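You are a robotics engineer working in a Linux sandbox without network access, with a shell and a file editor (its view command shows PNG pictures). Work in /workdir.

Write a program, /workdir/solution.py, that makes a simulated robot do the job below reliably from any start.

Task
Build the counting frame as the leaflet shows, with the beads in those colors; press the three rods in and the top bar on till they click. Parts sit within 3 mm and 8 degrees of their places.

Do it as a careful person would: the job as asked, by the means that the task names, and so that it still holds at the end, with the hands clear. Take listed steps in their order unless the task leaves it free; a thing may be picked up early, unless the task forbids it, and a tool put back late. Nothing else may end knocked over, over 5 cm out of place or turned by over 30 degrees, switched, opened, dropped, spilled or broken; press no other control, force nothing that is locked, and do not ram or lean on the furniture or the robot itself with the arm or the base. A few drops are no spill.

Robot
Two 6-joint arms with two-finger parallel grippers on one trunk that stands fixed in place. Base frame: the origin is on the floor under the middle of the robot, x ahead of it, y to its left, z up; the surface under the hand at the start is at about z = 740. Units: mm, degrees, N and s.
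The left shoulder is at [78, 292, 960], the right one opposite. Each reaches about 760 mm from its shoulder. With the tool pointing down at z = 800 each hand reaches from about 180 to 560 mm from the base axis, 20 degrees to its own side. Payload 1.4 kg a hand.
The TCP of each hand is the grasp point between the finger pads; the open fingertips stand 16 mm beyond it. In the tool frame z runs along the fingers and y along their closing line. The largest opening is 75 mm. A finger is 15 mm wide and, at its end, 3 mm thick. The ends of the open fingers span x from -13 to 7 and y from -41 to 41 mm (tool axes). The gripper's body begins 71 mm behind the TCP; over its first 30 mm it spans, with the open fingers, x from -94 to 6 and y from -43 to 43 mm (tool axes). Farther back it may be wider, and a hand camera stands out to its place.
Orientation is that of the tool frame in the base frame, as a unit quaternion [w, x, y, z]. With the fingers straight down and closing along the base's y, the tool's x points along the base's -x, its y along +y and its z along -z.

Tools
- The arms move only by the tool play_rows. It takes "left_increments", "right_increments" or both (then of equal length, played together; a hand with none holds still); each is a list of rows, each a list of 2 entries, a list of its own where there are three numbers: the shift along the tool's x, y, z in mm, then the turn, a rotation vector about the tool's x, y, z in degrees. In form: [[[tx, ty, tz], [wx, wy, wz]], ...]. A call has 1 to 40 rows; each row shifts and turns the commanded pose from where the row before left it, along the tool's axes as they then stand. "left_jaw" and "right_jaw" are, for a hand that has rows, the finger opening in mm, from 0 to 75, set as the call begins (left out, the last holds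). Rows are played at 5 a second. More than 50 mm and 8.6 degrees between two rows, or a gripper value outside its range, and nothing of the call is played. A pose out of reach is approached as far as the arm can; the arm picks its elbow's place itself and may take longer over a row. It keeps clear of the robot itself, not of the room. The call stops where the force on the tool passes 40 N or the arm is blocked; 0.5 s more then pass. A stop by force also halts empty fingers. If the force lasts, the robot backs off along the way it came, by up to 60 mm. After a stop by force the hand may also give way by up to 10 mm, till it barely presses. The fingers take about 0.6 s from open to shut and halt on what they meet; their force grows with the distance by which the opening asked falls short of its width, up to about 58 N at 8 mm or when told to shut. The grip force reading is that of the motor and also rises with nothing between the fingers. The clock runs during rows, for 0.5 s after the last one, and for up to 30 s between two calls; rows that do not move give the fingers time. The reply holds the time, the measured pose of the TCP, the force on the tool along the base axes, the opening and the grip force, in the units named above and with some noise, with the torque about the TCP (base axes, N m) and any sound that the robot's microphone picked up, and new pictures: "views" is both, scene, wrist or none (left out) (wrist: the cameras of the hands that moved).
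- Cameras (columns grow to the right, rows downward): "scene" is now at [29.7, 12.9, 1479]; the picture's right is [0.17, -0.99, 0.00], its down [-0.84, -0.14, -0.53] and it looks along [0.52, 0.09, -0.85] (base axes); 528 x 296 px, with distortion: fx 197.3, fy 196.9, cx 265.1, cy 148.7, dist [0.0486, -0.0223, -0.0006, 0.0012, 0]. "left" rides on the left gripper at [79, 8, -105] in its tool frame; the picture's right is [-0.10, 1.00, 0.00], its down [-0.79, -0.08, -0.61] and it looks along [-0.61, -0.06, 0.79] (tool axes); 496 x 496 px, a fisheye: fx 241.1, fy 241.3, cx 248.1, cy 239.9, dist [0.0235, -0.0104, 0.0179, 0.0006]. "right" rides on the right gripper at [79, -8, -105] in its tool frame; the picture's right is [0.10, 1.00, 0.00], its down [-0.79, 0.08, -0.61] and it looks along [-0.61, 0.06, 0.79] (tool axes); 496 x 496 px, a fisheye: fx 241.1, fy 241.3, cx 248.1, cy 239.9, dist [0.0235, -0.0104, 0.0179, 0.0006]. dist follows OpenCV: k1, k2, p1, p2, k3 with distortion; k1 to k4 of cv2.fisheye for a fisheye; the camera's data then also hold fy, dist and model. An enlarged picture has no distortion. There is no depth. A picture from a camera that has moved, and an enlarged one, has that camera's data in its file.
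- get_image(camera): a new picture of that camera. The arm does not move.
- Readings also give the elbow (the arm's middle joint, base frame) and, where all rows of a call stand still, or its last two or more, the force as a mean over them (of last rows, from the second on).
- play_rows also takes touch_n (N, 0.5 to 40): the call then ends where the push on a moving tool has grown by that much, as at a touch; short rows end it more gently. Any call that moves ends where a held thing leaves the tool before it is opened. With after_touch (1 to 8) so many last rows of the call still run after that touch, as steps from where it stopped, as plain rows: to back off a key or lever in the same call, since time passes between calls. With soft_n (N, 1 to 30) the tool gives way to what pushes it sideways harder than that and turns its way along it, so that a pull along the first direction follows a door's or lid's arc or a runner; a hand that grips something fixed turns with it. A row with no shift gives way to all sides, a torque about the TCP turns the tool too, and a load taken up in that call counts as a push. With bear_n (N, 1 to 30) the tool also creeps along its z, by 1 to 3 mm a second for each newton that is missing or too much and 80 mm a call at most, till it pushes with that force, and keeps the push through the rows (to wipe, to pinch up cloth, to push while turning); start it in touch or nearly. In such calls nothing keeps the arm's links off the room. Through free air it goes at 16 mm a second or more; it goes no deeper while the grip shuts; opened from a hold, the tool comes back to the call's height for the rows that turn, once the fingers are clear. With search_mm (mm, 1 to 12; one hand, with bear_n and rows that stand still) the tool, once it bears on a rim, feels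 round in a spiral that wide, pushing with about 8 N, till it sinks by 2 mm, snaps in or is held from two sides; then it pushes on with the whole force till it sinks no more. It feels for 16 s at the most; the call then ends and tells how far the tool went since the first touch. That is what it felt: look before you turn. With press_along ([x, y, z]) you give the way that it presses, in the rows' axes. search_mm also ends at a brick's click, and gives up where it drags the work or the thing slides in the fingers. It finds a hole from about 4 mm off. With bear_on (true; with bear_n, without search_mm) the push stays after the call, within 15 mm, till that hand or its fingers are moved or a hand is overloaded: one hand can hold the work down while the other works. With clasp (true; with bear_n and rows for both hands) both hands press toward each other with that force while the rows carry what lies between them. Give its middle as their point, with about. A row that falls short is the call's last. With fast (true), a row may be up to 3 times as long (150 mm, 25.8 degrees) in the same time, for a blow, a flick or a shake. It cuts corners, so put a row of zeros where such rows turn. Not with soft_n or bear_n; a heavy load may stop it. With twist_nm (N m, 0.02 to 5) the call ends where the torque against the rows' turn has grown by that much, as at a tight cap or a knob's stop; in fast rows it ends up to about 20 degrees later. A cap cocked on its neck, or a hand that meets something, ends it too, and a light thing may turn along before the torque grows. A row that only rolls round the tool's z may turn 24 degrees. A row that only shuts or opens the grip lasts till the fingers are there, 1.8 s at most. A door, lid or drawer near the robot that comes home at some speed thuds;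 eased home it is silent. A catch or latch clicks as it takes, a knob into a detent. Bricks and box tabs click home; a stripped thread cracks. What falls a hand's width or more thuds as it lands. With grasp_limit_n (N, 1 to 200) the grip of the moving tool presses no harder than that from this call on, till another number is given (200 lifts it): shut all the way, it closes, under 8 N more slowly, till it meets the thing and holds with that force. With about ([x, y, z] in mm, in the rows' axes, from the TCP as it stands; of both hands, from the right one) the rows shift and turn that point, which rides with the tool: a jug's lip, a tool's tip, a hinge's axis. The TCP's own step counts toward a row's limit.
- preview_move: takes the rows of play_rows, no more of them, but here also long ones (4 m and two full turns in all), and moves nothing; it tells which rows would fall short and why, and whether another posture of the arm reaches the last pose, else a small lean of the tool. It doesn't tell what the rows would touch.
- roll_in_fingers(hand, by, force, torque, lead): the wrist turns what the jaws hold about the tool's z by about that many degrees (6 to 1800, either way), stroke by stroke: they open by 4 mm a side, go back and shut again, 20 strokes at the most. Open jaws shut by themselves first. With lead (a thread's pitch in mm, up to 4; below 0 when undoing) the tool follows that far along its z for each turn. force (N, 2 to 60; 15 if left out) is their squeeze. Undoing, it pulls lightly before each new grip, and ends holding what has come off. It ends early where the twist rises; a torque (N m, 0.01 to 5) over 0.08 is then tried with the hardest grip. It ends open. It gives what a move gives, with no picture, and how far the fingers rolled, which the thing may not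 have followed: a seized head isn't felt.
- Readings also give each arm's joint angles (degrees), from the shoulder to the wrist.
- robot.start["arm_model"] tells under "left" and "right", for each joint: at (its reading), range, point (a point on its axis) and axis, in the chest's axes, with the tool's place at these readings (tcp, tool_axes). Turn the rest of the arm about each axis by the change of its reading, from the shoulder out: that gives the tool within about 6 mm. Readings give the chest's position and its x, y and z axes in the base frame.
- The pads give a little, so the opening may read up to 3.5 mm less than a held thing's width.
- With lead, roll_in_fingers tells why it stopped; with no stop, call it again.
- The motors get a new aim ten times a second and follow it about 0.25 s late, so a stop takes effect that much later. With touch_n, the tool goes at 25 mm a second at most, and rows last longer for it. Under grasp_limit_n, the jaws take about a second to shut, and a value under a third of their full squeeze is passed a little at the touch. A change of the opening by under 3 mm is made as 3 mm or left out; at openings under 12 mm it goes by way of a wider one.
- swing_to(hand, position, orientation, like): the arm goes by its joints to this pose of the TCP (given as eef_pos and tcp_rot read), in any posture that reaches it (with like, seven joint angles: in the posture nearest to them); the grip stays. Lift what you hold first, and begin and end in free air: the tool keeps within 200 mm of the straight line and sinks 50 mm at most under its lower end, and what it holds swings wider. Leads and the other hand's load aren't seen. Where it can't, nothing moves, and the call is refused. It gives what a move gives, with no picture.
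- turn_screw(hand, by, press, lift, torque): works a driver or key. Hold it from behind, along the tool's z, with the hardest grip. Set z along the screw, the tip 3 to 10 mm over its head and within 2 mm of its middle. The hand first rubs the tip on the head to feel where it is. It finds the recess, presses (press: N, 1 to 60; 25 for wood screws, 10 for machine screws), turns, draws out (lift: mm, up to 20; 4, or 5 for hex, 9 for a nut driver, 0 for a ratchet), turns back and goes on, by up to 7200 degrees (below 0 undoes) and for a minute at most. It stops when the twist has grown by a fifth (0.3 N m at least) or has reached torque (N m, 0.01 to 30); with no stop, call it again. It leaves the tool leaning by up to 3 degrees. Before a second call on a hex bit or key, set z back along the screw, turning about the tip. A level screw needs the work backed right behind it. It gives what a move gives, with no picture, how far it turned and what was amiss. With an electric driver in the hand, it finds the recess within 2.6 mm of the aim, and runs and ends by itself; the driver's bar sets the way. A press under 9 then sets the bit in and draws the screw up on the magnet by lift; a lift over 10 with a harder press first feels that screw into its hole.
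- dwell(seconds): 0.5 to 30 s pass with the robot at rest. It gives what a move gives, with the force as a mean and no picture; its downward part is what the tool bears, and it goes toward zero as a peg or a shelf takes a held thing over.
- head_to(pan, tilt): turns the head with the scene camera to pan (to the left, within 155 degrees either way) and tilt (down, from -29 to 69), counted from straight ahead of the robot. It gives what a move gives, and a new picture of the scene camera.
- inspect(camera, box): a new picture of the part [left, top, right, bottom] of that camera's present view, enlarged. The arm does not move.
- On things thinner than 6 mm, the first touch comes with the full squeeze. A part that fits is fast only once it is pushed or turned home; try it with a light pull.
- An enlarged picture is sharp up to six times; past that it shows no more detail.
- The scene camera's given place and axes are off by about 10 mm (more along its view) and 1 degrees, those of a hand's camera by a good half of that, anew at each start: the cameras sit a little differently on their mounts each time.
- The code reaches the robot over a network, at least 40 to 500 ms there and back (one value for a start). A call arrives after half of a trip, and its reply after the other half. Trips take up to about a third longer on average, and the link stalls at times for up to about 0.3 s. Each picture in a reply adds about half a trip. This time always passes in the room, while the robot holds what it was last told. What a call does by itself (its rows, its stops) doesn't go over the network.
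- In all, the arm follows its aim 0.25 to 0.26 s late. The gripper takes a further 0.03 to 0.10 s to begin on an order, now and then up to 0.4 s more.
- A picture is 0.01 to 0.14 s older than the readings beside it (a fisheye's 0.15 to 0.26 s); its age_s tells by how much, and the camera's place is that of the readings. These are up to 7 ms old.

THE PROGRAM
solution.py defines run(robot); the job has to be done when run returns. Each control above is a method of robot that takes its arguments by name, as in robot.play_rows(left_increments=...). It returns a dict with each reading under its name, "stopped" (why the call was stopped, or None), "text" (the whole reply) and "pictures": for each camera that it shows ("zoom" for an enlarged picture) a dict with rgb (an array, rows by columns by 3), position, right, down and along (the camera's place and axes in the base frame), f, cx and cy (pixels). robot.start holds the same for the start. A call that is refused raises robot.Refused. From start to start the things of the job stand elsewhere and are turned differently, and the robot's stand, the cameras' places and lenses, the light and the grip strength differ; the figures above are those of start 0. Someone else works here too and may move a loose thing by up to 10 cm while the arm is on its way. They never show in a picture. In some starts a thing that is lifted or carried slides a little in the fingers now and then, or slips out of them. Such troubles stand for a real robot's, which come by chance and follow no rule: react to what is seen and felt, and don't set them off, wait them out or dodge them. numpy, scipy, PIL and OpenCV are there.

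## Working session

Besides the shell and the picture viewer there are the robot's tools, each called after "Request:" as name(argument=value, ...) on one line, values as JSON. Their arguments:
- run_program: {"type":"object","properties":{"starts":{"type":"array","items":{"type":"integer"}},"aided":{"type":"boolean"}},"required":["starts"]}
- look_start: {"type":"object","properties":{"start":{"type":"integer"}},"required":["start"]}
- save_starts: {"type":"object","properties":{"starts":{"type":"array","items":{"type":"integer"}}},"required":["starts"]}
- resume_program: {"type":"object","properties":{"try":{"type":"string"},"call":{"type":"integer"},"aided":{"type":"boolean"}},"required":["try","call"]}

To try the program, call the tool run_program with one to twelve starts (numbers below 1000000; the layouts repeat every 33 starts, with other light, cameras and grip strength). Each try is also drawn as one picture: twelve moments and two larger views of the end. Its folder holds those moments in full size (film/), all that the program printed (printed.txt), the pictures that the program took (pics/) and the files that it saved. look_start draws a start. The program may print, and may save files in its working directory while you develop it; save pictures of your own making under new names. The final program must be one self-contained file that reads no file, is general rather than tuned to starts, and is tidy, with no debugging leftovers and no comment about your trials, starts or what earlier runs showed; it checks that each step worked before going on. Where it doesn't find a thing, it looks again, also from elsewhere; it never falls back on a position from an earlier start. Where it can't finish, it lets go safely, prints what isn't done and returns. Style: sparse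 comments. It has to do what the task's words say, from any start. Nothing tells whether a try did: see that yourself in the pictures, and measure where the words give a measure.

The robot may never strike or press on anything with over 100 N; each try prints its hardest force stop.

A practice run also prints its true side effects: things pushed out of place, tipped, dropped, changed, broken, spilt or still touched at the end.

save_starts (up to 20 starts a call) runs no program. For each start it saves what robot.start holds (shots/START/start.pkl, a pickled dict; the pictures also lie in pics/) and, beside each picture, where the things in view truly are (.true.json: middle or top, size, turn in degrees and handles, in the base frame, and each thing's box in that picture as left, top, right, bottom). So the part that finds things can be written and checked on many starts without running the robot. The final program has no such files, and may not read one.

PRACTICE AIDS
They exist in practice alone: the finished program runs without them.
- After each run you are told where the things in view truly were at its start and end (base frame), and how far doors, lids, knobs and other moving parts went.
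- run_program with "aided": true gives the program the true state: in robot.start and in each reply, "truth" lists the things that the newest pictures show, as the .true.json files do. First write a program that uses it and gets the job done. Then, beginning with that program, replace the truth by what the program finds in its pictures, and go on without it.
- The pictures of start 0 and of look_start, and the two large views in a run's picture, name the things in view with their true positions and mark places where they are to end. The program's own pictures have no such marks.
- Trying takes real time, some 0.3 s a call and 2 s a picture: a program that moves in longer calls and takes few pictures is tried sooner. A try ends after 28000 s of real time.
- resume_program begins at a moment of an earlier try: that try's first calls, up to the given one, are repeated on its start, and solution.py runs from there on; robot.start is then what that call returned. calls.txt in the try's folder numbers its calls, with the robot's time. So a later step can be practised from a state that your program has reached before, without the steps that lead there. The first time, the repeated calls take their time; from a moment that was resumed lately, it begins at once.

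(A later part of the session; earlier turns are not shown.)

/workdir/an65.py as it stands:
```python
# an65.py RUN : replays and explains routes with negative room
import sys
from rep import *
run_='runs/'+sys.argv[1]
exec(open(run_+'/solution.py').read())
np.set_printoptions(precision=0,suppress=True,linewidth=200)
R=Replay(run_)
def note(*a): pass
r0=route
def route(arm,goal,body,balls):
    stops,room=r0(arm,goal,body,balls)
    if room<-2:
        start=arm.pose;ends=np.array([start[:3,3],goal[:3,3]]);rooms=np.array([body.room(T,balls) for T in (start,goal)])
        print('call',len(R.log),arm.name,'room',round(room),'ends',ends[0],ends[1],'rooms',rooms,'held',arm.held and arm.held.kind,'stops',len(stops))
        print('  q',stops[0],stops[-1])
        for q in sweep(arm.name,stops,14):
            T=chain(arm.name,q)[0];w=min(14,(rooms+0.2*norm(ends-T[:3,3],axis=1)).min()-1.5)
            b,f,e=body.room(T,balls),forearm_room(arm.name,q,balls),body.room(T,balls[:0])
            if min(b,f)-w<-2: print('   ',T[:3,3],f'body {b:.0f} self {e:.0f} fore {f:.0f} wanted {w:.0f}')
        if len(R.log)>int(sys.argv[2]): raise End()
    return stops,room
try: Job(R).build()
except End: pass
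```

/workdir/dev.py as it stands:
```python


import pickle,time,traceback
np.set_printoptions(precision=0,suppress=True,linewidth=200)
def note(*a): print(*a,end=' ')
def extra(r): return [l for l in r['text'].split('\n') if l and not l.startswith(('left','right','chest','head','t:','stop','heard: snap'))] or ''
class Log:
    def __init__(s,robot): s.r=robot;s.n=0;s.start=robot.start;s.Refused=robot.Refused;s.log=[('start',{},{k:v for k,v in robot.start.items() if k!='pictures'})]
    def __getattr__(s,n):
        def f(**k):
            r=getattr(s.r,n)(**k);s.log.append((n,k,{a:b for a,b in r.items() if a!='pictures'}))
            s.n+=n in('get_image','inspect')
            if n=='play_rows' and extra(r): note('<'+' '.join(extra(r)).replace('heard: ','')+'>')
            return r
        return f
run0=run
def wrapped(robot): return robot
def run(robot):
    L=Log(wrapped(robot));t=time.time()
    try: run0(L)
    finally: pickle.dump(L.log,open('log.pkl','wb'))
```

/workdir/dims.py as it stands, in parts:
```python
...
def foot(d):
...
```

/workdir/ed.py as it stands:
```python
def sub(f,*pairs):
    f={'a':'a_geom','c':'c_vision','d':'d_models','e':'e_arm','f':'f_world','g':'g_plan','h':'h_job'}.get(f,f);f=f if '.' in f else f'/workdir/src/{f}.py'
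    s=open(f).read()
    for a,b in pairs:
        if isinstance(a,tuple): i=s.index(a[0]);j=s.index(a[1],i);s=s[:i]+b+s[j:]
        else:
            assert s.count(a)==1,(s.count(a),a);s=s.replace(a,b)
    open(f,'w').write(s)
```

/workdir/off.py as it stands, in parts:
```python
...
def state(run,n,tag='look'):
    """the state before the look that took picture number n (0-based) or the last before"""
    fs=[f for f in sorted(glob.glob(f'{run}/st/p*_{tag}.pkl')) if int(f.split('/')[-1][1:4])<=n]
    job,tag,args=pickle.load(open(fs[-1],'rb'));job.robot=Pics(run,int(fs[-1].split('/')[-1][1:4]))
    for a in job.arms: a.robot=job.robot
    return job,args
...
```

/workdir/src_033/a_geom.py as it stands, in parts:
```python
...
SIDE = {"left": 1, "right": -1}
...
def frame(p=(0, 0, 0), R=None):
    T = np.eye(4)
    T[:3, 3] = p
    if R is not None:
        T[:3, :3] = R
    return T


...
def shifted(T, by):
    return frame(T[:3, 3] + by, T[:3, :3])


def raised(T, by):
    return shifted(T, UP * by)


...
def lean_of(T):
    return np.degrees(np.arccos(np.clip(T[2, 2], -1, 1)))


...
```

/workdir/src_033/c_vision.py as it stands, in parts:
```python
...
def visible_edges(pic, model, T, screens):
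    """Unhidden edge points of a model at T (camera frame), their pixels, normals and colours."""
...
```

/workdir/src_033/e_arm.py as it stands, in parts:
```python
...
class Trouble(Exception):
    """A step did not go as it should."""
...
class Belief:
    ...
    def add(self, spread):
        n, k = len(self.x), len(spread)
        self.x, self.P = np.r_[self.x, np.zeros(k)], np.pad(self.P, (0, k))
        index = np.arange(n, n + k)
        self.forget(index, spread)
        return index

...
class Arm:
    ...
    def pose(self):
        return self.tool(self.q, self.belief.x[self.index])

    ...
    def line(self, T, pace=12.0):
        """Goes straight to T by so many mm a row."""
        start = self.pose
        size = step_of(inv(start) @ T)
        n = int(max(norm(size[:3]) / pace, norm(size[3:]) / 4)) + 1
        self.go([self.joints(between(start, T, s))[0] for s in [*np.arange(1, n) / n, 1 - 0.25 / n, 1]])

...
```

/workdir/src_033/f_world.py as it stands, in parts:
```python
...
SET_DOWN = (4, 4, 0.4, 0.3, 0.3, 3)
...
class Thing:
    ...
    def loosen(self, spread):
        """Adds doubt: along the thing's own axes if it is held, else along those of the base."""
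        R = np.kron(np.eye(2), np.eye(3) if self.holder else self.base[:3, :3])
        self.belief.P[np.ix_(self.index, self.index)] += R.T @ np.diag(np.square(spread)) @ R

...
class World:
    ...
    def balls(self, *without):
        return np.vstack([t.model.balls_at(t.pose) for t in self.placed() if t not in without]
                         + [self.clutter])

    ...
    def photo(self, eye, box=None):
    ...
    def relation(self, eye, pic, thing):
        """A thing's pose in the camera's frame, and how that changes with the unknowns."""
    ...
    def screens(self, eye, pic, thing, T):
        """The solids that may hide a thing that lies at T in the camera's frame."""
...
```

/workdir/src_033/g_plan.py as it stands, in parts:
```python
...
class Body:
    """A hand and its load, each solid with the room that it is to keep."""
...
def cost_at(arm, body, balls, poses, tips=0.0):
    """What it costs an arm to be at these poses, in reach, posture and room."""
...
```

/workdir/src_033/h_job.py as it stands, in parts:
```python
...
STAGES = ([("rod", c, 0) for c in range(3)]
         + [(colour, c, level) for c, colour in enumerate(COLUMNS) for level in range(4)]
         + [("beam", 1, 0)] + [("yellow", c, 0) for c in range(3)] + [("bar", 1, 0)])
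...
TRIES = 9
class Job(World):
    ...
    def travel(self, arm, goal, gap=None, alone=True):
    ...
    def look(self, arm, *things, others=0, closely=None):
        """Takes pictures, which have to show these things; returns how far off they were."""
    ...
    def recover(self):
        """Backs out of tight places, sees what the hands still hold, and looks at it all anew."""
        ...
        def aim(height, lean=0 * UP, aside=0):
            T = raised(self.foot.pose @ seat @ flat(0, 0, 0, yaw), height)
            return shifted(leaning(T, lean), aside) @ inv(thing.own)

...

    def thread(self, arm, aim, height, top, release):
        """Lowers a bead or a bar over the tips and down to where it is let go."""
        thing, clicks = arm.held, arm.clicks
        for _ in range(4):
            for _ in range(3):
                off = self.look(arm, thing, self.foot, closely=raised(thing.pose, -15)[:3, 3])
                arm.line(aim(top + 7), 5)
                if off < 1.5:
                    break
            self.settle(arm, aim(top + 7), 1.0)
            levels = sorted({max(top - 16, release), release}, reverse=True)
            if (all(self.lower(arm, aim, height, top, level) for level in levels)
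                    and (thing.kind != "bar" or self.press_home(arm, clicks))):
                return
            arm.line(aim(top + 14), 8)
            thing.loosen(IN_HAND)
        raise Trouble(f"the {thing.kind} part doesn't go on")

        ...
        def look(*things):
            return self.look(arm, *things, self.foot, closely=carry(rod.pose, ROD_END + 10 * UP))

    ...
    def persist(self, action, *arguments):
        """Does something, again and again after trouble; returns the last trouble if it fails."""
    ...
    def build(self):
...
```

View /workdir/runs/033_start141/film.png

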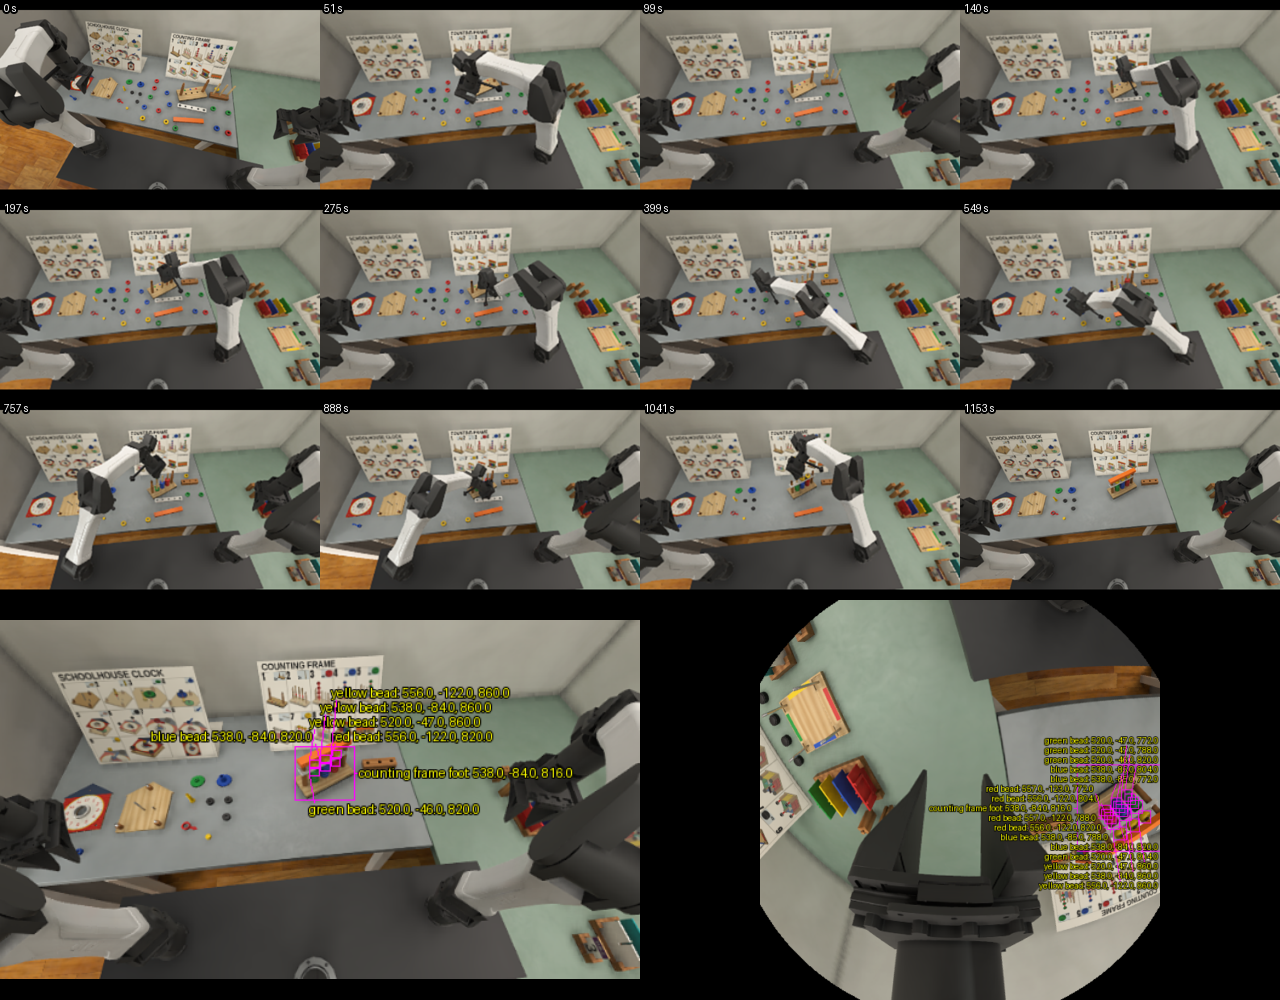

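```bash
cd /workdir && export OMP_NUM_THREADS=1 OPENBLAS_NUM_THREADS=1 && (python rep.py runs/033_start141 > /dev/null & python rep.py runs/033_start135 > /dev/null; wait) && cat v2.py && python v2.py 1.3 033_start141:130 033_start141:130:z
```

```text
# v2.py sc run:n ... : overlay after a look (zoom only with z)
exec(open('off.py').read())
ims=[];sc=float(sys.argv[1])
for a in sys.argv[2:]:
    run,n=a.split(':')[:2];job,(args,kw)=state('runs/'+run,int(n)-1);arm=args[0]
    try: job.look(*args,**kw)
    except Trouble as e: print(e)
    for pic in job.pics[a.endswith('z'):]: ims.append(overlay(job,arm,pic,set(list(args[1:])),sc*496/pic.size[0]))
    print(a,job.robot.n,arm.name,[t.kind for t in args[1:]],arm.q,arm.pose[:3,3])
sheet(ims,2)
retry foot p131 the foot part is not where it was
033_start141:130 131 left ['bar', 'foot'] [ 34.   53.7  46.7  40.3  68.7 -19.1] [533.2 -76.2 922.9]
retry foot p131 the foot part is not where it was
033_start141:130:z 131 left ['bar', 'foot'] [ 34.   53.7  46.7  40.3  68.7 -19.1] [533.2 -76.2 922.9]
```

View /workdir/tmp/m.png

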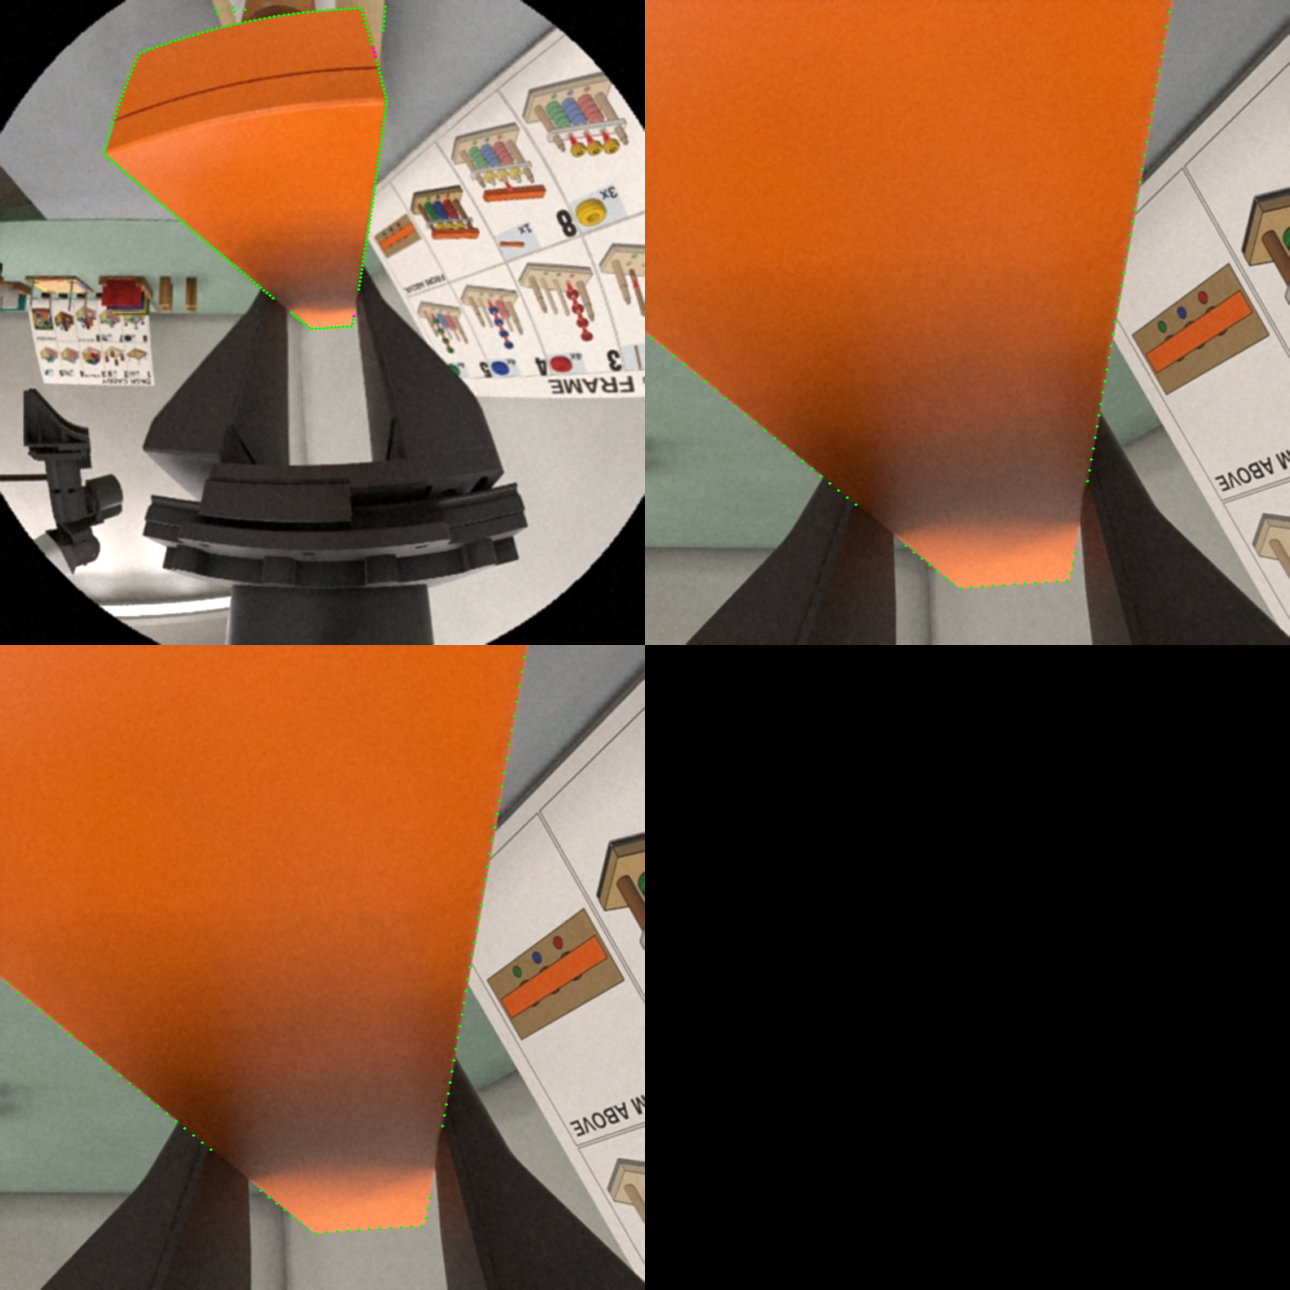

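```bash
cd /workdir && export OMP_NUM_THREADS=1 OPENBLAS_NUM_THREADS=1 && cat > an68.py <<'E'
# how many edge points of the frame show past a held beam or bar, in place and from aside
exec(open('off.py').read())
def note(*a): pass
for run in sys.argv[1:]:
    done=set();out=[]
    for f in sorted(glob.glob(f'runs/{run}/st/p*_look.pkl')):
        n=int(f.split('/')[-1][1:4])
        job,(args,kw)=state('runs/'+run,n);arm=args[0]
        if not arm.held or arm.held.kind not in('beam','bar') or args[1] is not arm.held or arm.held.kind in done: continue
        done.add(arm.held.kind);pic=job.photo(arm);F=job.foot.base;cs=[]
        for d in (0,-20,20,-35,35):
            job.foot.base=shifted(F,-d*SIDE[arm.name]*arm.pose[:3,1])
            T=job.relation(arm,pic,job.foot)[0]
            cs.append(len(visible_edges(pic,job.foot.model,T,job.screens(arm,pic,job.foot,T))[0]))
        out.append(f'{arm.held.kind} {arm.name[0]} tilt {180-lean_of(arm.pose):.0f} {cs}')
    print(run,*out,open(f'runs/{run}/printed.txt').read().split('|19')[-1].count(' n'),flush=True)
E
python an68.py $(for d in runs/03*; do [ -d $d/st ] && basename $d; done)
```

```text
030_start22 beam r tilt 20 [80, 153, 89, 257, 158] bar r tilt 20 [94, 194, 97, 233, 163] 0
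030_start26 beam l tilt 39 [157, 191, 147, 252, 201] bar l tilt 39 [204, 242, 166, 283, 201] 0
030_start27 beam l tilt 35 [139, 201, 107, 255, 165] bar l tilt 39 [189, 217, 171, 250, 191] 1
030_start32 beam r tilt 27 [51, 122, 25, 205, 145] bar r tilt 27 [146, 218, 123, 247, 193] 0
030_start37 beam r tilt 15 [137, 171, 126, 240, 147] bar r tilt 15 [129, 181, 126, 257, 167] 9
030_start41 beam r tilt 40 [318, 336, 309, 399, 323] bar r tilt 40 [134, 223, 122, 279, 155] 2
030_start44 beam r tilt 28 [131, 190, 155, 263, 216] bar r tilt 28 [160, 254, 164, 276, 210] 0
030_start48 beam r tilt 20 [124, 217, 124, 353, 150] bar r tilt 20 [143, 257, 138, 357, 169] 0
030_start49 beam r tilt 20 [76, 151, 79, 239, 150] bar r tilt 20 [88, 211, 40, 273, 130] 0
030_start54 beam r tilt 40 [245, 260, 242, 321, 301] bar r tilt 48 [221, 243, 253, 317, 297] 0
030_start59 beam l tilt 40 [180, 207, 195, 249, 253] bar l tilt 40 [217, 225, 209, 278, 245] 3
030_start60 beam l tilt 35 [188, 240, 191, 305, 206] bar l tilt 40 [256, 289, 238, 335, 242] 0
031_start120 beam r tilt 40 [245, 261, 246, 308, 301] bar r tilt 48 [241, 261, 240, 329, 287] 0
031_start37 beam r tilt 15 [137, 172, 126, 239, 146] bar r tilt 15 [126, 177, 130, 259, 164] 0
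032_start112 beam r tilt 10 [105, 184, 145, 269, 188] bar r tilt 20 [154, 258, 157, 303, 197] 8
032_start113 beam r tilt 15 [100, 193, 127, 278, 113] bar r tilt 15 [105, 204, 148, 303, 139] 2
032_start116 beam r tilt 44 [221, 231, 240, 302, 282] bar r tilt 48 [267, 267, 303, 325, 330] 3
032_start99 beam l tilt 44 [209, 237, 201, 286, 234] bar l tilt 48 [227, 270, 233, 333, 281] 0
033_start135 beam l tilt 15 [131, 173, 115, 240, 130] bar l tilt 15 [129, 187, 158, 261, 149] 0
033_start141 beam l tilt 44 [35, 79, 27, 166, 46] bar l tilt 43 [15, 41, 17, 126, 29] 2
```

```bash
cd /workdir && export OMP_NUM_THREADS=1 OPENBLAS_NUM_THREADS=1 && python - <<'E'
from ed import sub
sub('h',('''    def thread(self, arm, aim, height, top, release):
''','''    def look_past(self, arm, over):
        """Looks at the load and the frame below it; again from aside if a long part may hide the frame."""
        thing = arm.held
        try:
            return self.look(arm, thing, self.foot, closely=raised(thing.pose, -15)[:3, 3])
        except Trouble:
            body = Body(arm, arm.gap, thing, thing.own)
            views = [over() @ frame((0, y * SIDE[arm.name], z)) for y in (-35, 50) for z in (0, -15)]
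            views = [T for T in views if cost_at(arm, body, self.balls(), [T]) < np.inf]
            if thing.shape == "bead" or not views:
                raise
        note("aside") #dbg
        self.travel(arm, views[0])
        self.look(arm, thing, self.foot)
        self.travel(arm, over())
        return 0.0

    def thread(self, arm, aim, height, top, release):
'''),('''                off = self.look(arm, thing, self.foot, closely=raised(thing.pose, -15)[:3, 3])
''','''                off = self.look_past(arm, lambda: aim(top + 14))
'''))
E
cat > blind.py <<'E'

_look=Job.look
def look_(self,arm,*things,closely=None,**k):
    if closely is not None and arm.held and arm.held.kind in('beam','bar') and arm.held in things:
        _look(self,arm,arm.held,closely=closely);self.foot.loosen(SET_DOWN);raise Trouble('blind')
    return _look(self,arm,*things,closely=closely,**k)
Job.look=look_
E
cat > an69.py <<'E'
exec(open('off.py').read())
def note(*a): pass
for run in sys.argv[1:]:
    done=set();out=[]
    for f in sorted(glob.glob(f'runs/{run}/st/p*_look.pkl')):
        n=int(f.split('/')[-1][1:4])
        job,(args,kw)=state('runs/'+run,n);arm=args[0];thing=arm.held
        if not arm.held or arm.held.kind not in('beam','bar') or args[1] is not arm.held or arm.held.kind in done: continue
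        done.add(arm.held.kind);body=Body(arm,arm.gap,thing,thing.own)
        views=[arm.pose@frame((0,y*SIDE[arm.name],z)) for y in (-35,50) for z in (0,-15)]
        ok=[cost_at(arm,body,job.balls(),[T])<np.inf for T in views]
        r=route(arm,views[ok.index(True)],body,job.balls()) if any(ok) else ([],0)
        out.append(f'{thing.kind} {np.array(ok)*1} {len(r[0])} {r[1]:.0f}')
    print(run,*out,flush=True)
E
python an69.py $(for d in runs/03*; do [ -d $d/st ] && basename $d; done); python an65.py 033_start140 80
```

```text
030_start22 beam [1 1 0 0] 3 1 bar [1 1 0 0] 3 1
030_start26 beam [1 1 1 1] 3 1 bar [1 1 1 1] 3 1
030_start27 beam [1 1 1 1] 3 1 bar [1 1 1 1] 3 2
030_start32 beam [1 1 0 0] 3 2 bar [1 1 1 1] 3 0
030_start37 beam [0 0 1 1] 3 0 bar [0 0 1 1] 3 0
030_start41 beam [1 1 0 0] 3 1 bar [1 1 0 0] 3 1
030_start44 beam [1 1 0 0] 3 1 bar [1 1 0 0] 4 1
030_start48 beam [1 1 1 0] 3 0 bar [1 1 1 0] 3 1
030_start49 beam [1 1 0 0] 3 1 bar [1 1 0 0] 3 1
030_start54 beam [1 1 0 0] 3 2 bar [1 1 0 0] 3 0
030_start59 beam [1 1 1 1] 3 1 bar [1 1 1 1] 3 0
030_start60 beam [1 1 1 1] 3 2 bar [1 1 1 1] 3 0
031_start120 beam [1 1 0 0] 3 0 bar [1 1 0 0] 3 1
031_start37 beam [0 0 1 1] 3 0 bar [0 0 1 1] 3 0
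032_start112 beam [1 1 0 0] 3 1 bar [1 1 0 0] 3 1
032_start113 beam [0 0 1 1] 3 1 bar [0 0 1 1] 3 1
032_start116 beam [1 1 0 0] 3 1 bar [1 1 0 0] 3 1
032_start99 beam [1 1 0 0] 3 1 bar [1 1 0 0] 3 0
033_start135 beam [0 0 1 1] 4 2 bar [0 0 1 1] 3 1
033_start141 beam [1 1 0 1] 3 0 bar [1 1 0 0] 3 1
call 45 right room -7 ends [ 209. -471.  999.] [641. -57. 788.] rooms [40.  5.] held None stops 3
  q [-44.  -1. 101.  80.  90. -25.] [ 21.  69.  46.  26.  78. -14.]
    [637. -59. 877.] body 9 self 40 fore 40 wanted 14
    [639. -58. 864.] body 8 self 40 fore 40 wanted 14
    [640. -57. 852.] body 7 self 40 fore 40 wanted 14
    [641. -57. 839.] body 7 self 40 fore 40 wanted 14
    [642. -57. 826.] body 5 self 40 fore 40 wanted 11
    [642. -57. 813.] body 5 self 40 fore 40 wanted 9
call 55 right room -3 ends [644. -57. 793.] [362.  58. 801.] rooms [ 4. 29.] held yellow stops 4
  q [ 21.  69.  46.  26.  78. -14.] [ 53.  33. 112.  -3. 105.  18.]
    [638. -57. 833.] body 7 self 40 fore 40 wanted 11
    [636. -57. 846.] body 11 self 40 fore 40 wanted 13
The counting frame is built.
```

```bash
cd /workdir && python - <<'E'
from ed import sub
sub('h',('''        self.travel(arm, over())
''','''        arm.line(over(), 8)
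'''),
('if room < -12:','if room < -16:'),
('self.fitted, self.busy, self.pics = {}, None, []','self.fitted, self.busy, self.pics, self.trouble = {}, None, [], None'),
(('    def persist(self','    def empty_hands'),'''    def persist(self, action, *arguments):
        """Does something, again and again after trouble; returns whether it worked."""
        for _ in range(TRIES):
            try:
                if self.trouble:
                    self.recover()
                action(*arguments)
                self.trouble = None
                return True
            except (Trouble, self.robot.Refused) as error:
                note(f"\\n  !! #{len(self.robot.log)} p{self.robot.n} {error} !!") #dbg
                self.trouble = error
        return False

'''),
(('    def build(self','\n\ndef run'),'''    def build(self):
        stages = list(STAGES)
        if self.persist(self.begin):
            self.persist(self.lay_out)
            note("|0") #dbg
            while stages and self.persist(self.do, stages[0]):
                stages.pop(0)
                note(f"|{len(STAGES) - len(stages)}") #dbg
        if stages:
            print(f"Not finished, as {self.trouble}. Still to be fitted:", ", ".join(stage[0] for stage in stages))
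        else:
            print("The counting frame is built.")
        if not self.persist(self.withdraw):
            print(f"The hands are not parked, as {self.trouble}.")
'''))
E
tail -30 src/h_job.py; rm -rf src_034; cp -r src src_034; ./build.sh dev.py blind.py
```

```text
                self.trouble = error
        return False

    def empty_hands(self):
        for arm in self.arms:
            if arm.held:
                self.put_away(arm)

    def withdraw(self):
        self.empty_hands()
        self.park_both()

    def build(self):
        stages = list(STAGES)
        if self.persist(self.begin):
            self.persist(self.lay_out)
            note("|0") #dbg
            while stages and self.persist(self.do, stages[0]):
                stages.pop(0)
                note(f"|{len(STAGES) - len(stages)}") #dbg
        if stages:
            print(f"Not finished, as {self.trouble}. Still to be fitted:", ", ".join(stage[0] for stage in stages))
        else:
            print("The counting frame is built.")
        if not self.persist(self.withdraw):
            print(f"The hands are not parked, as {self.trouble}.")


def run(robot):
    Job(robot).build()
```

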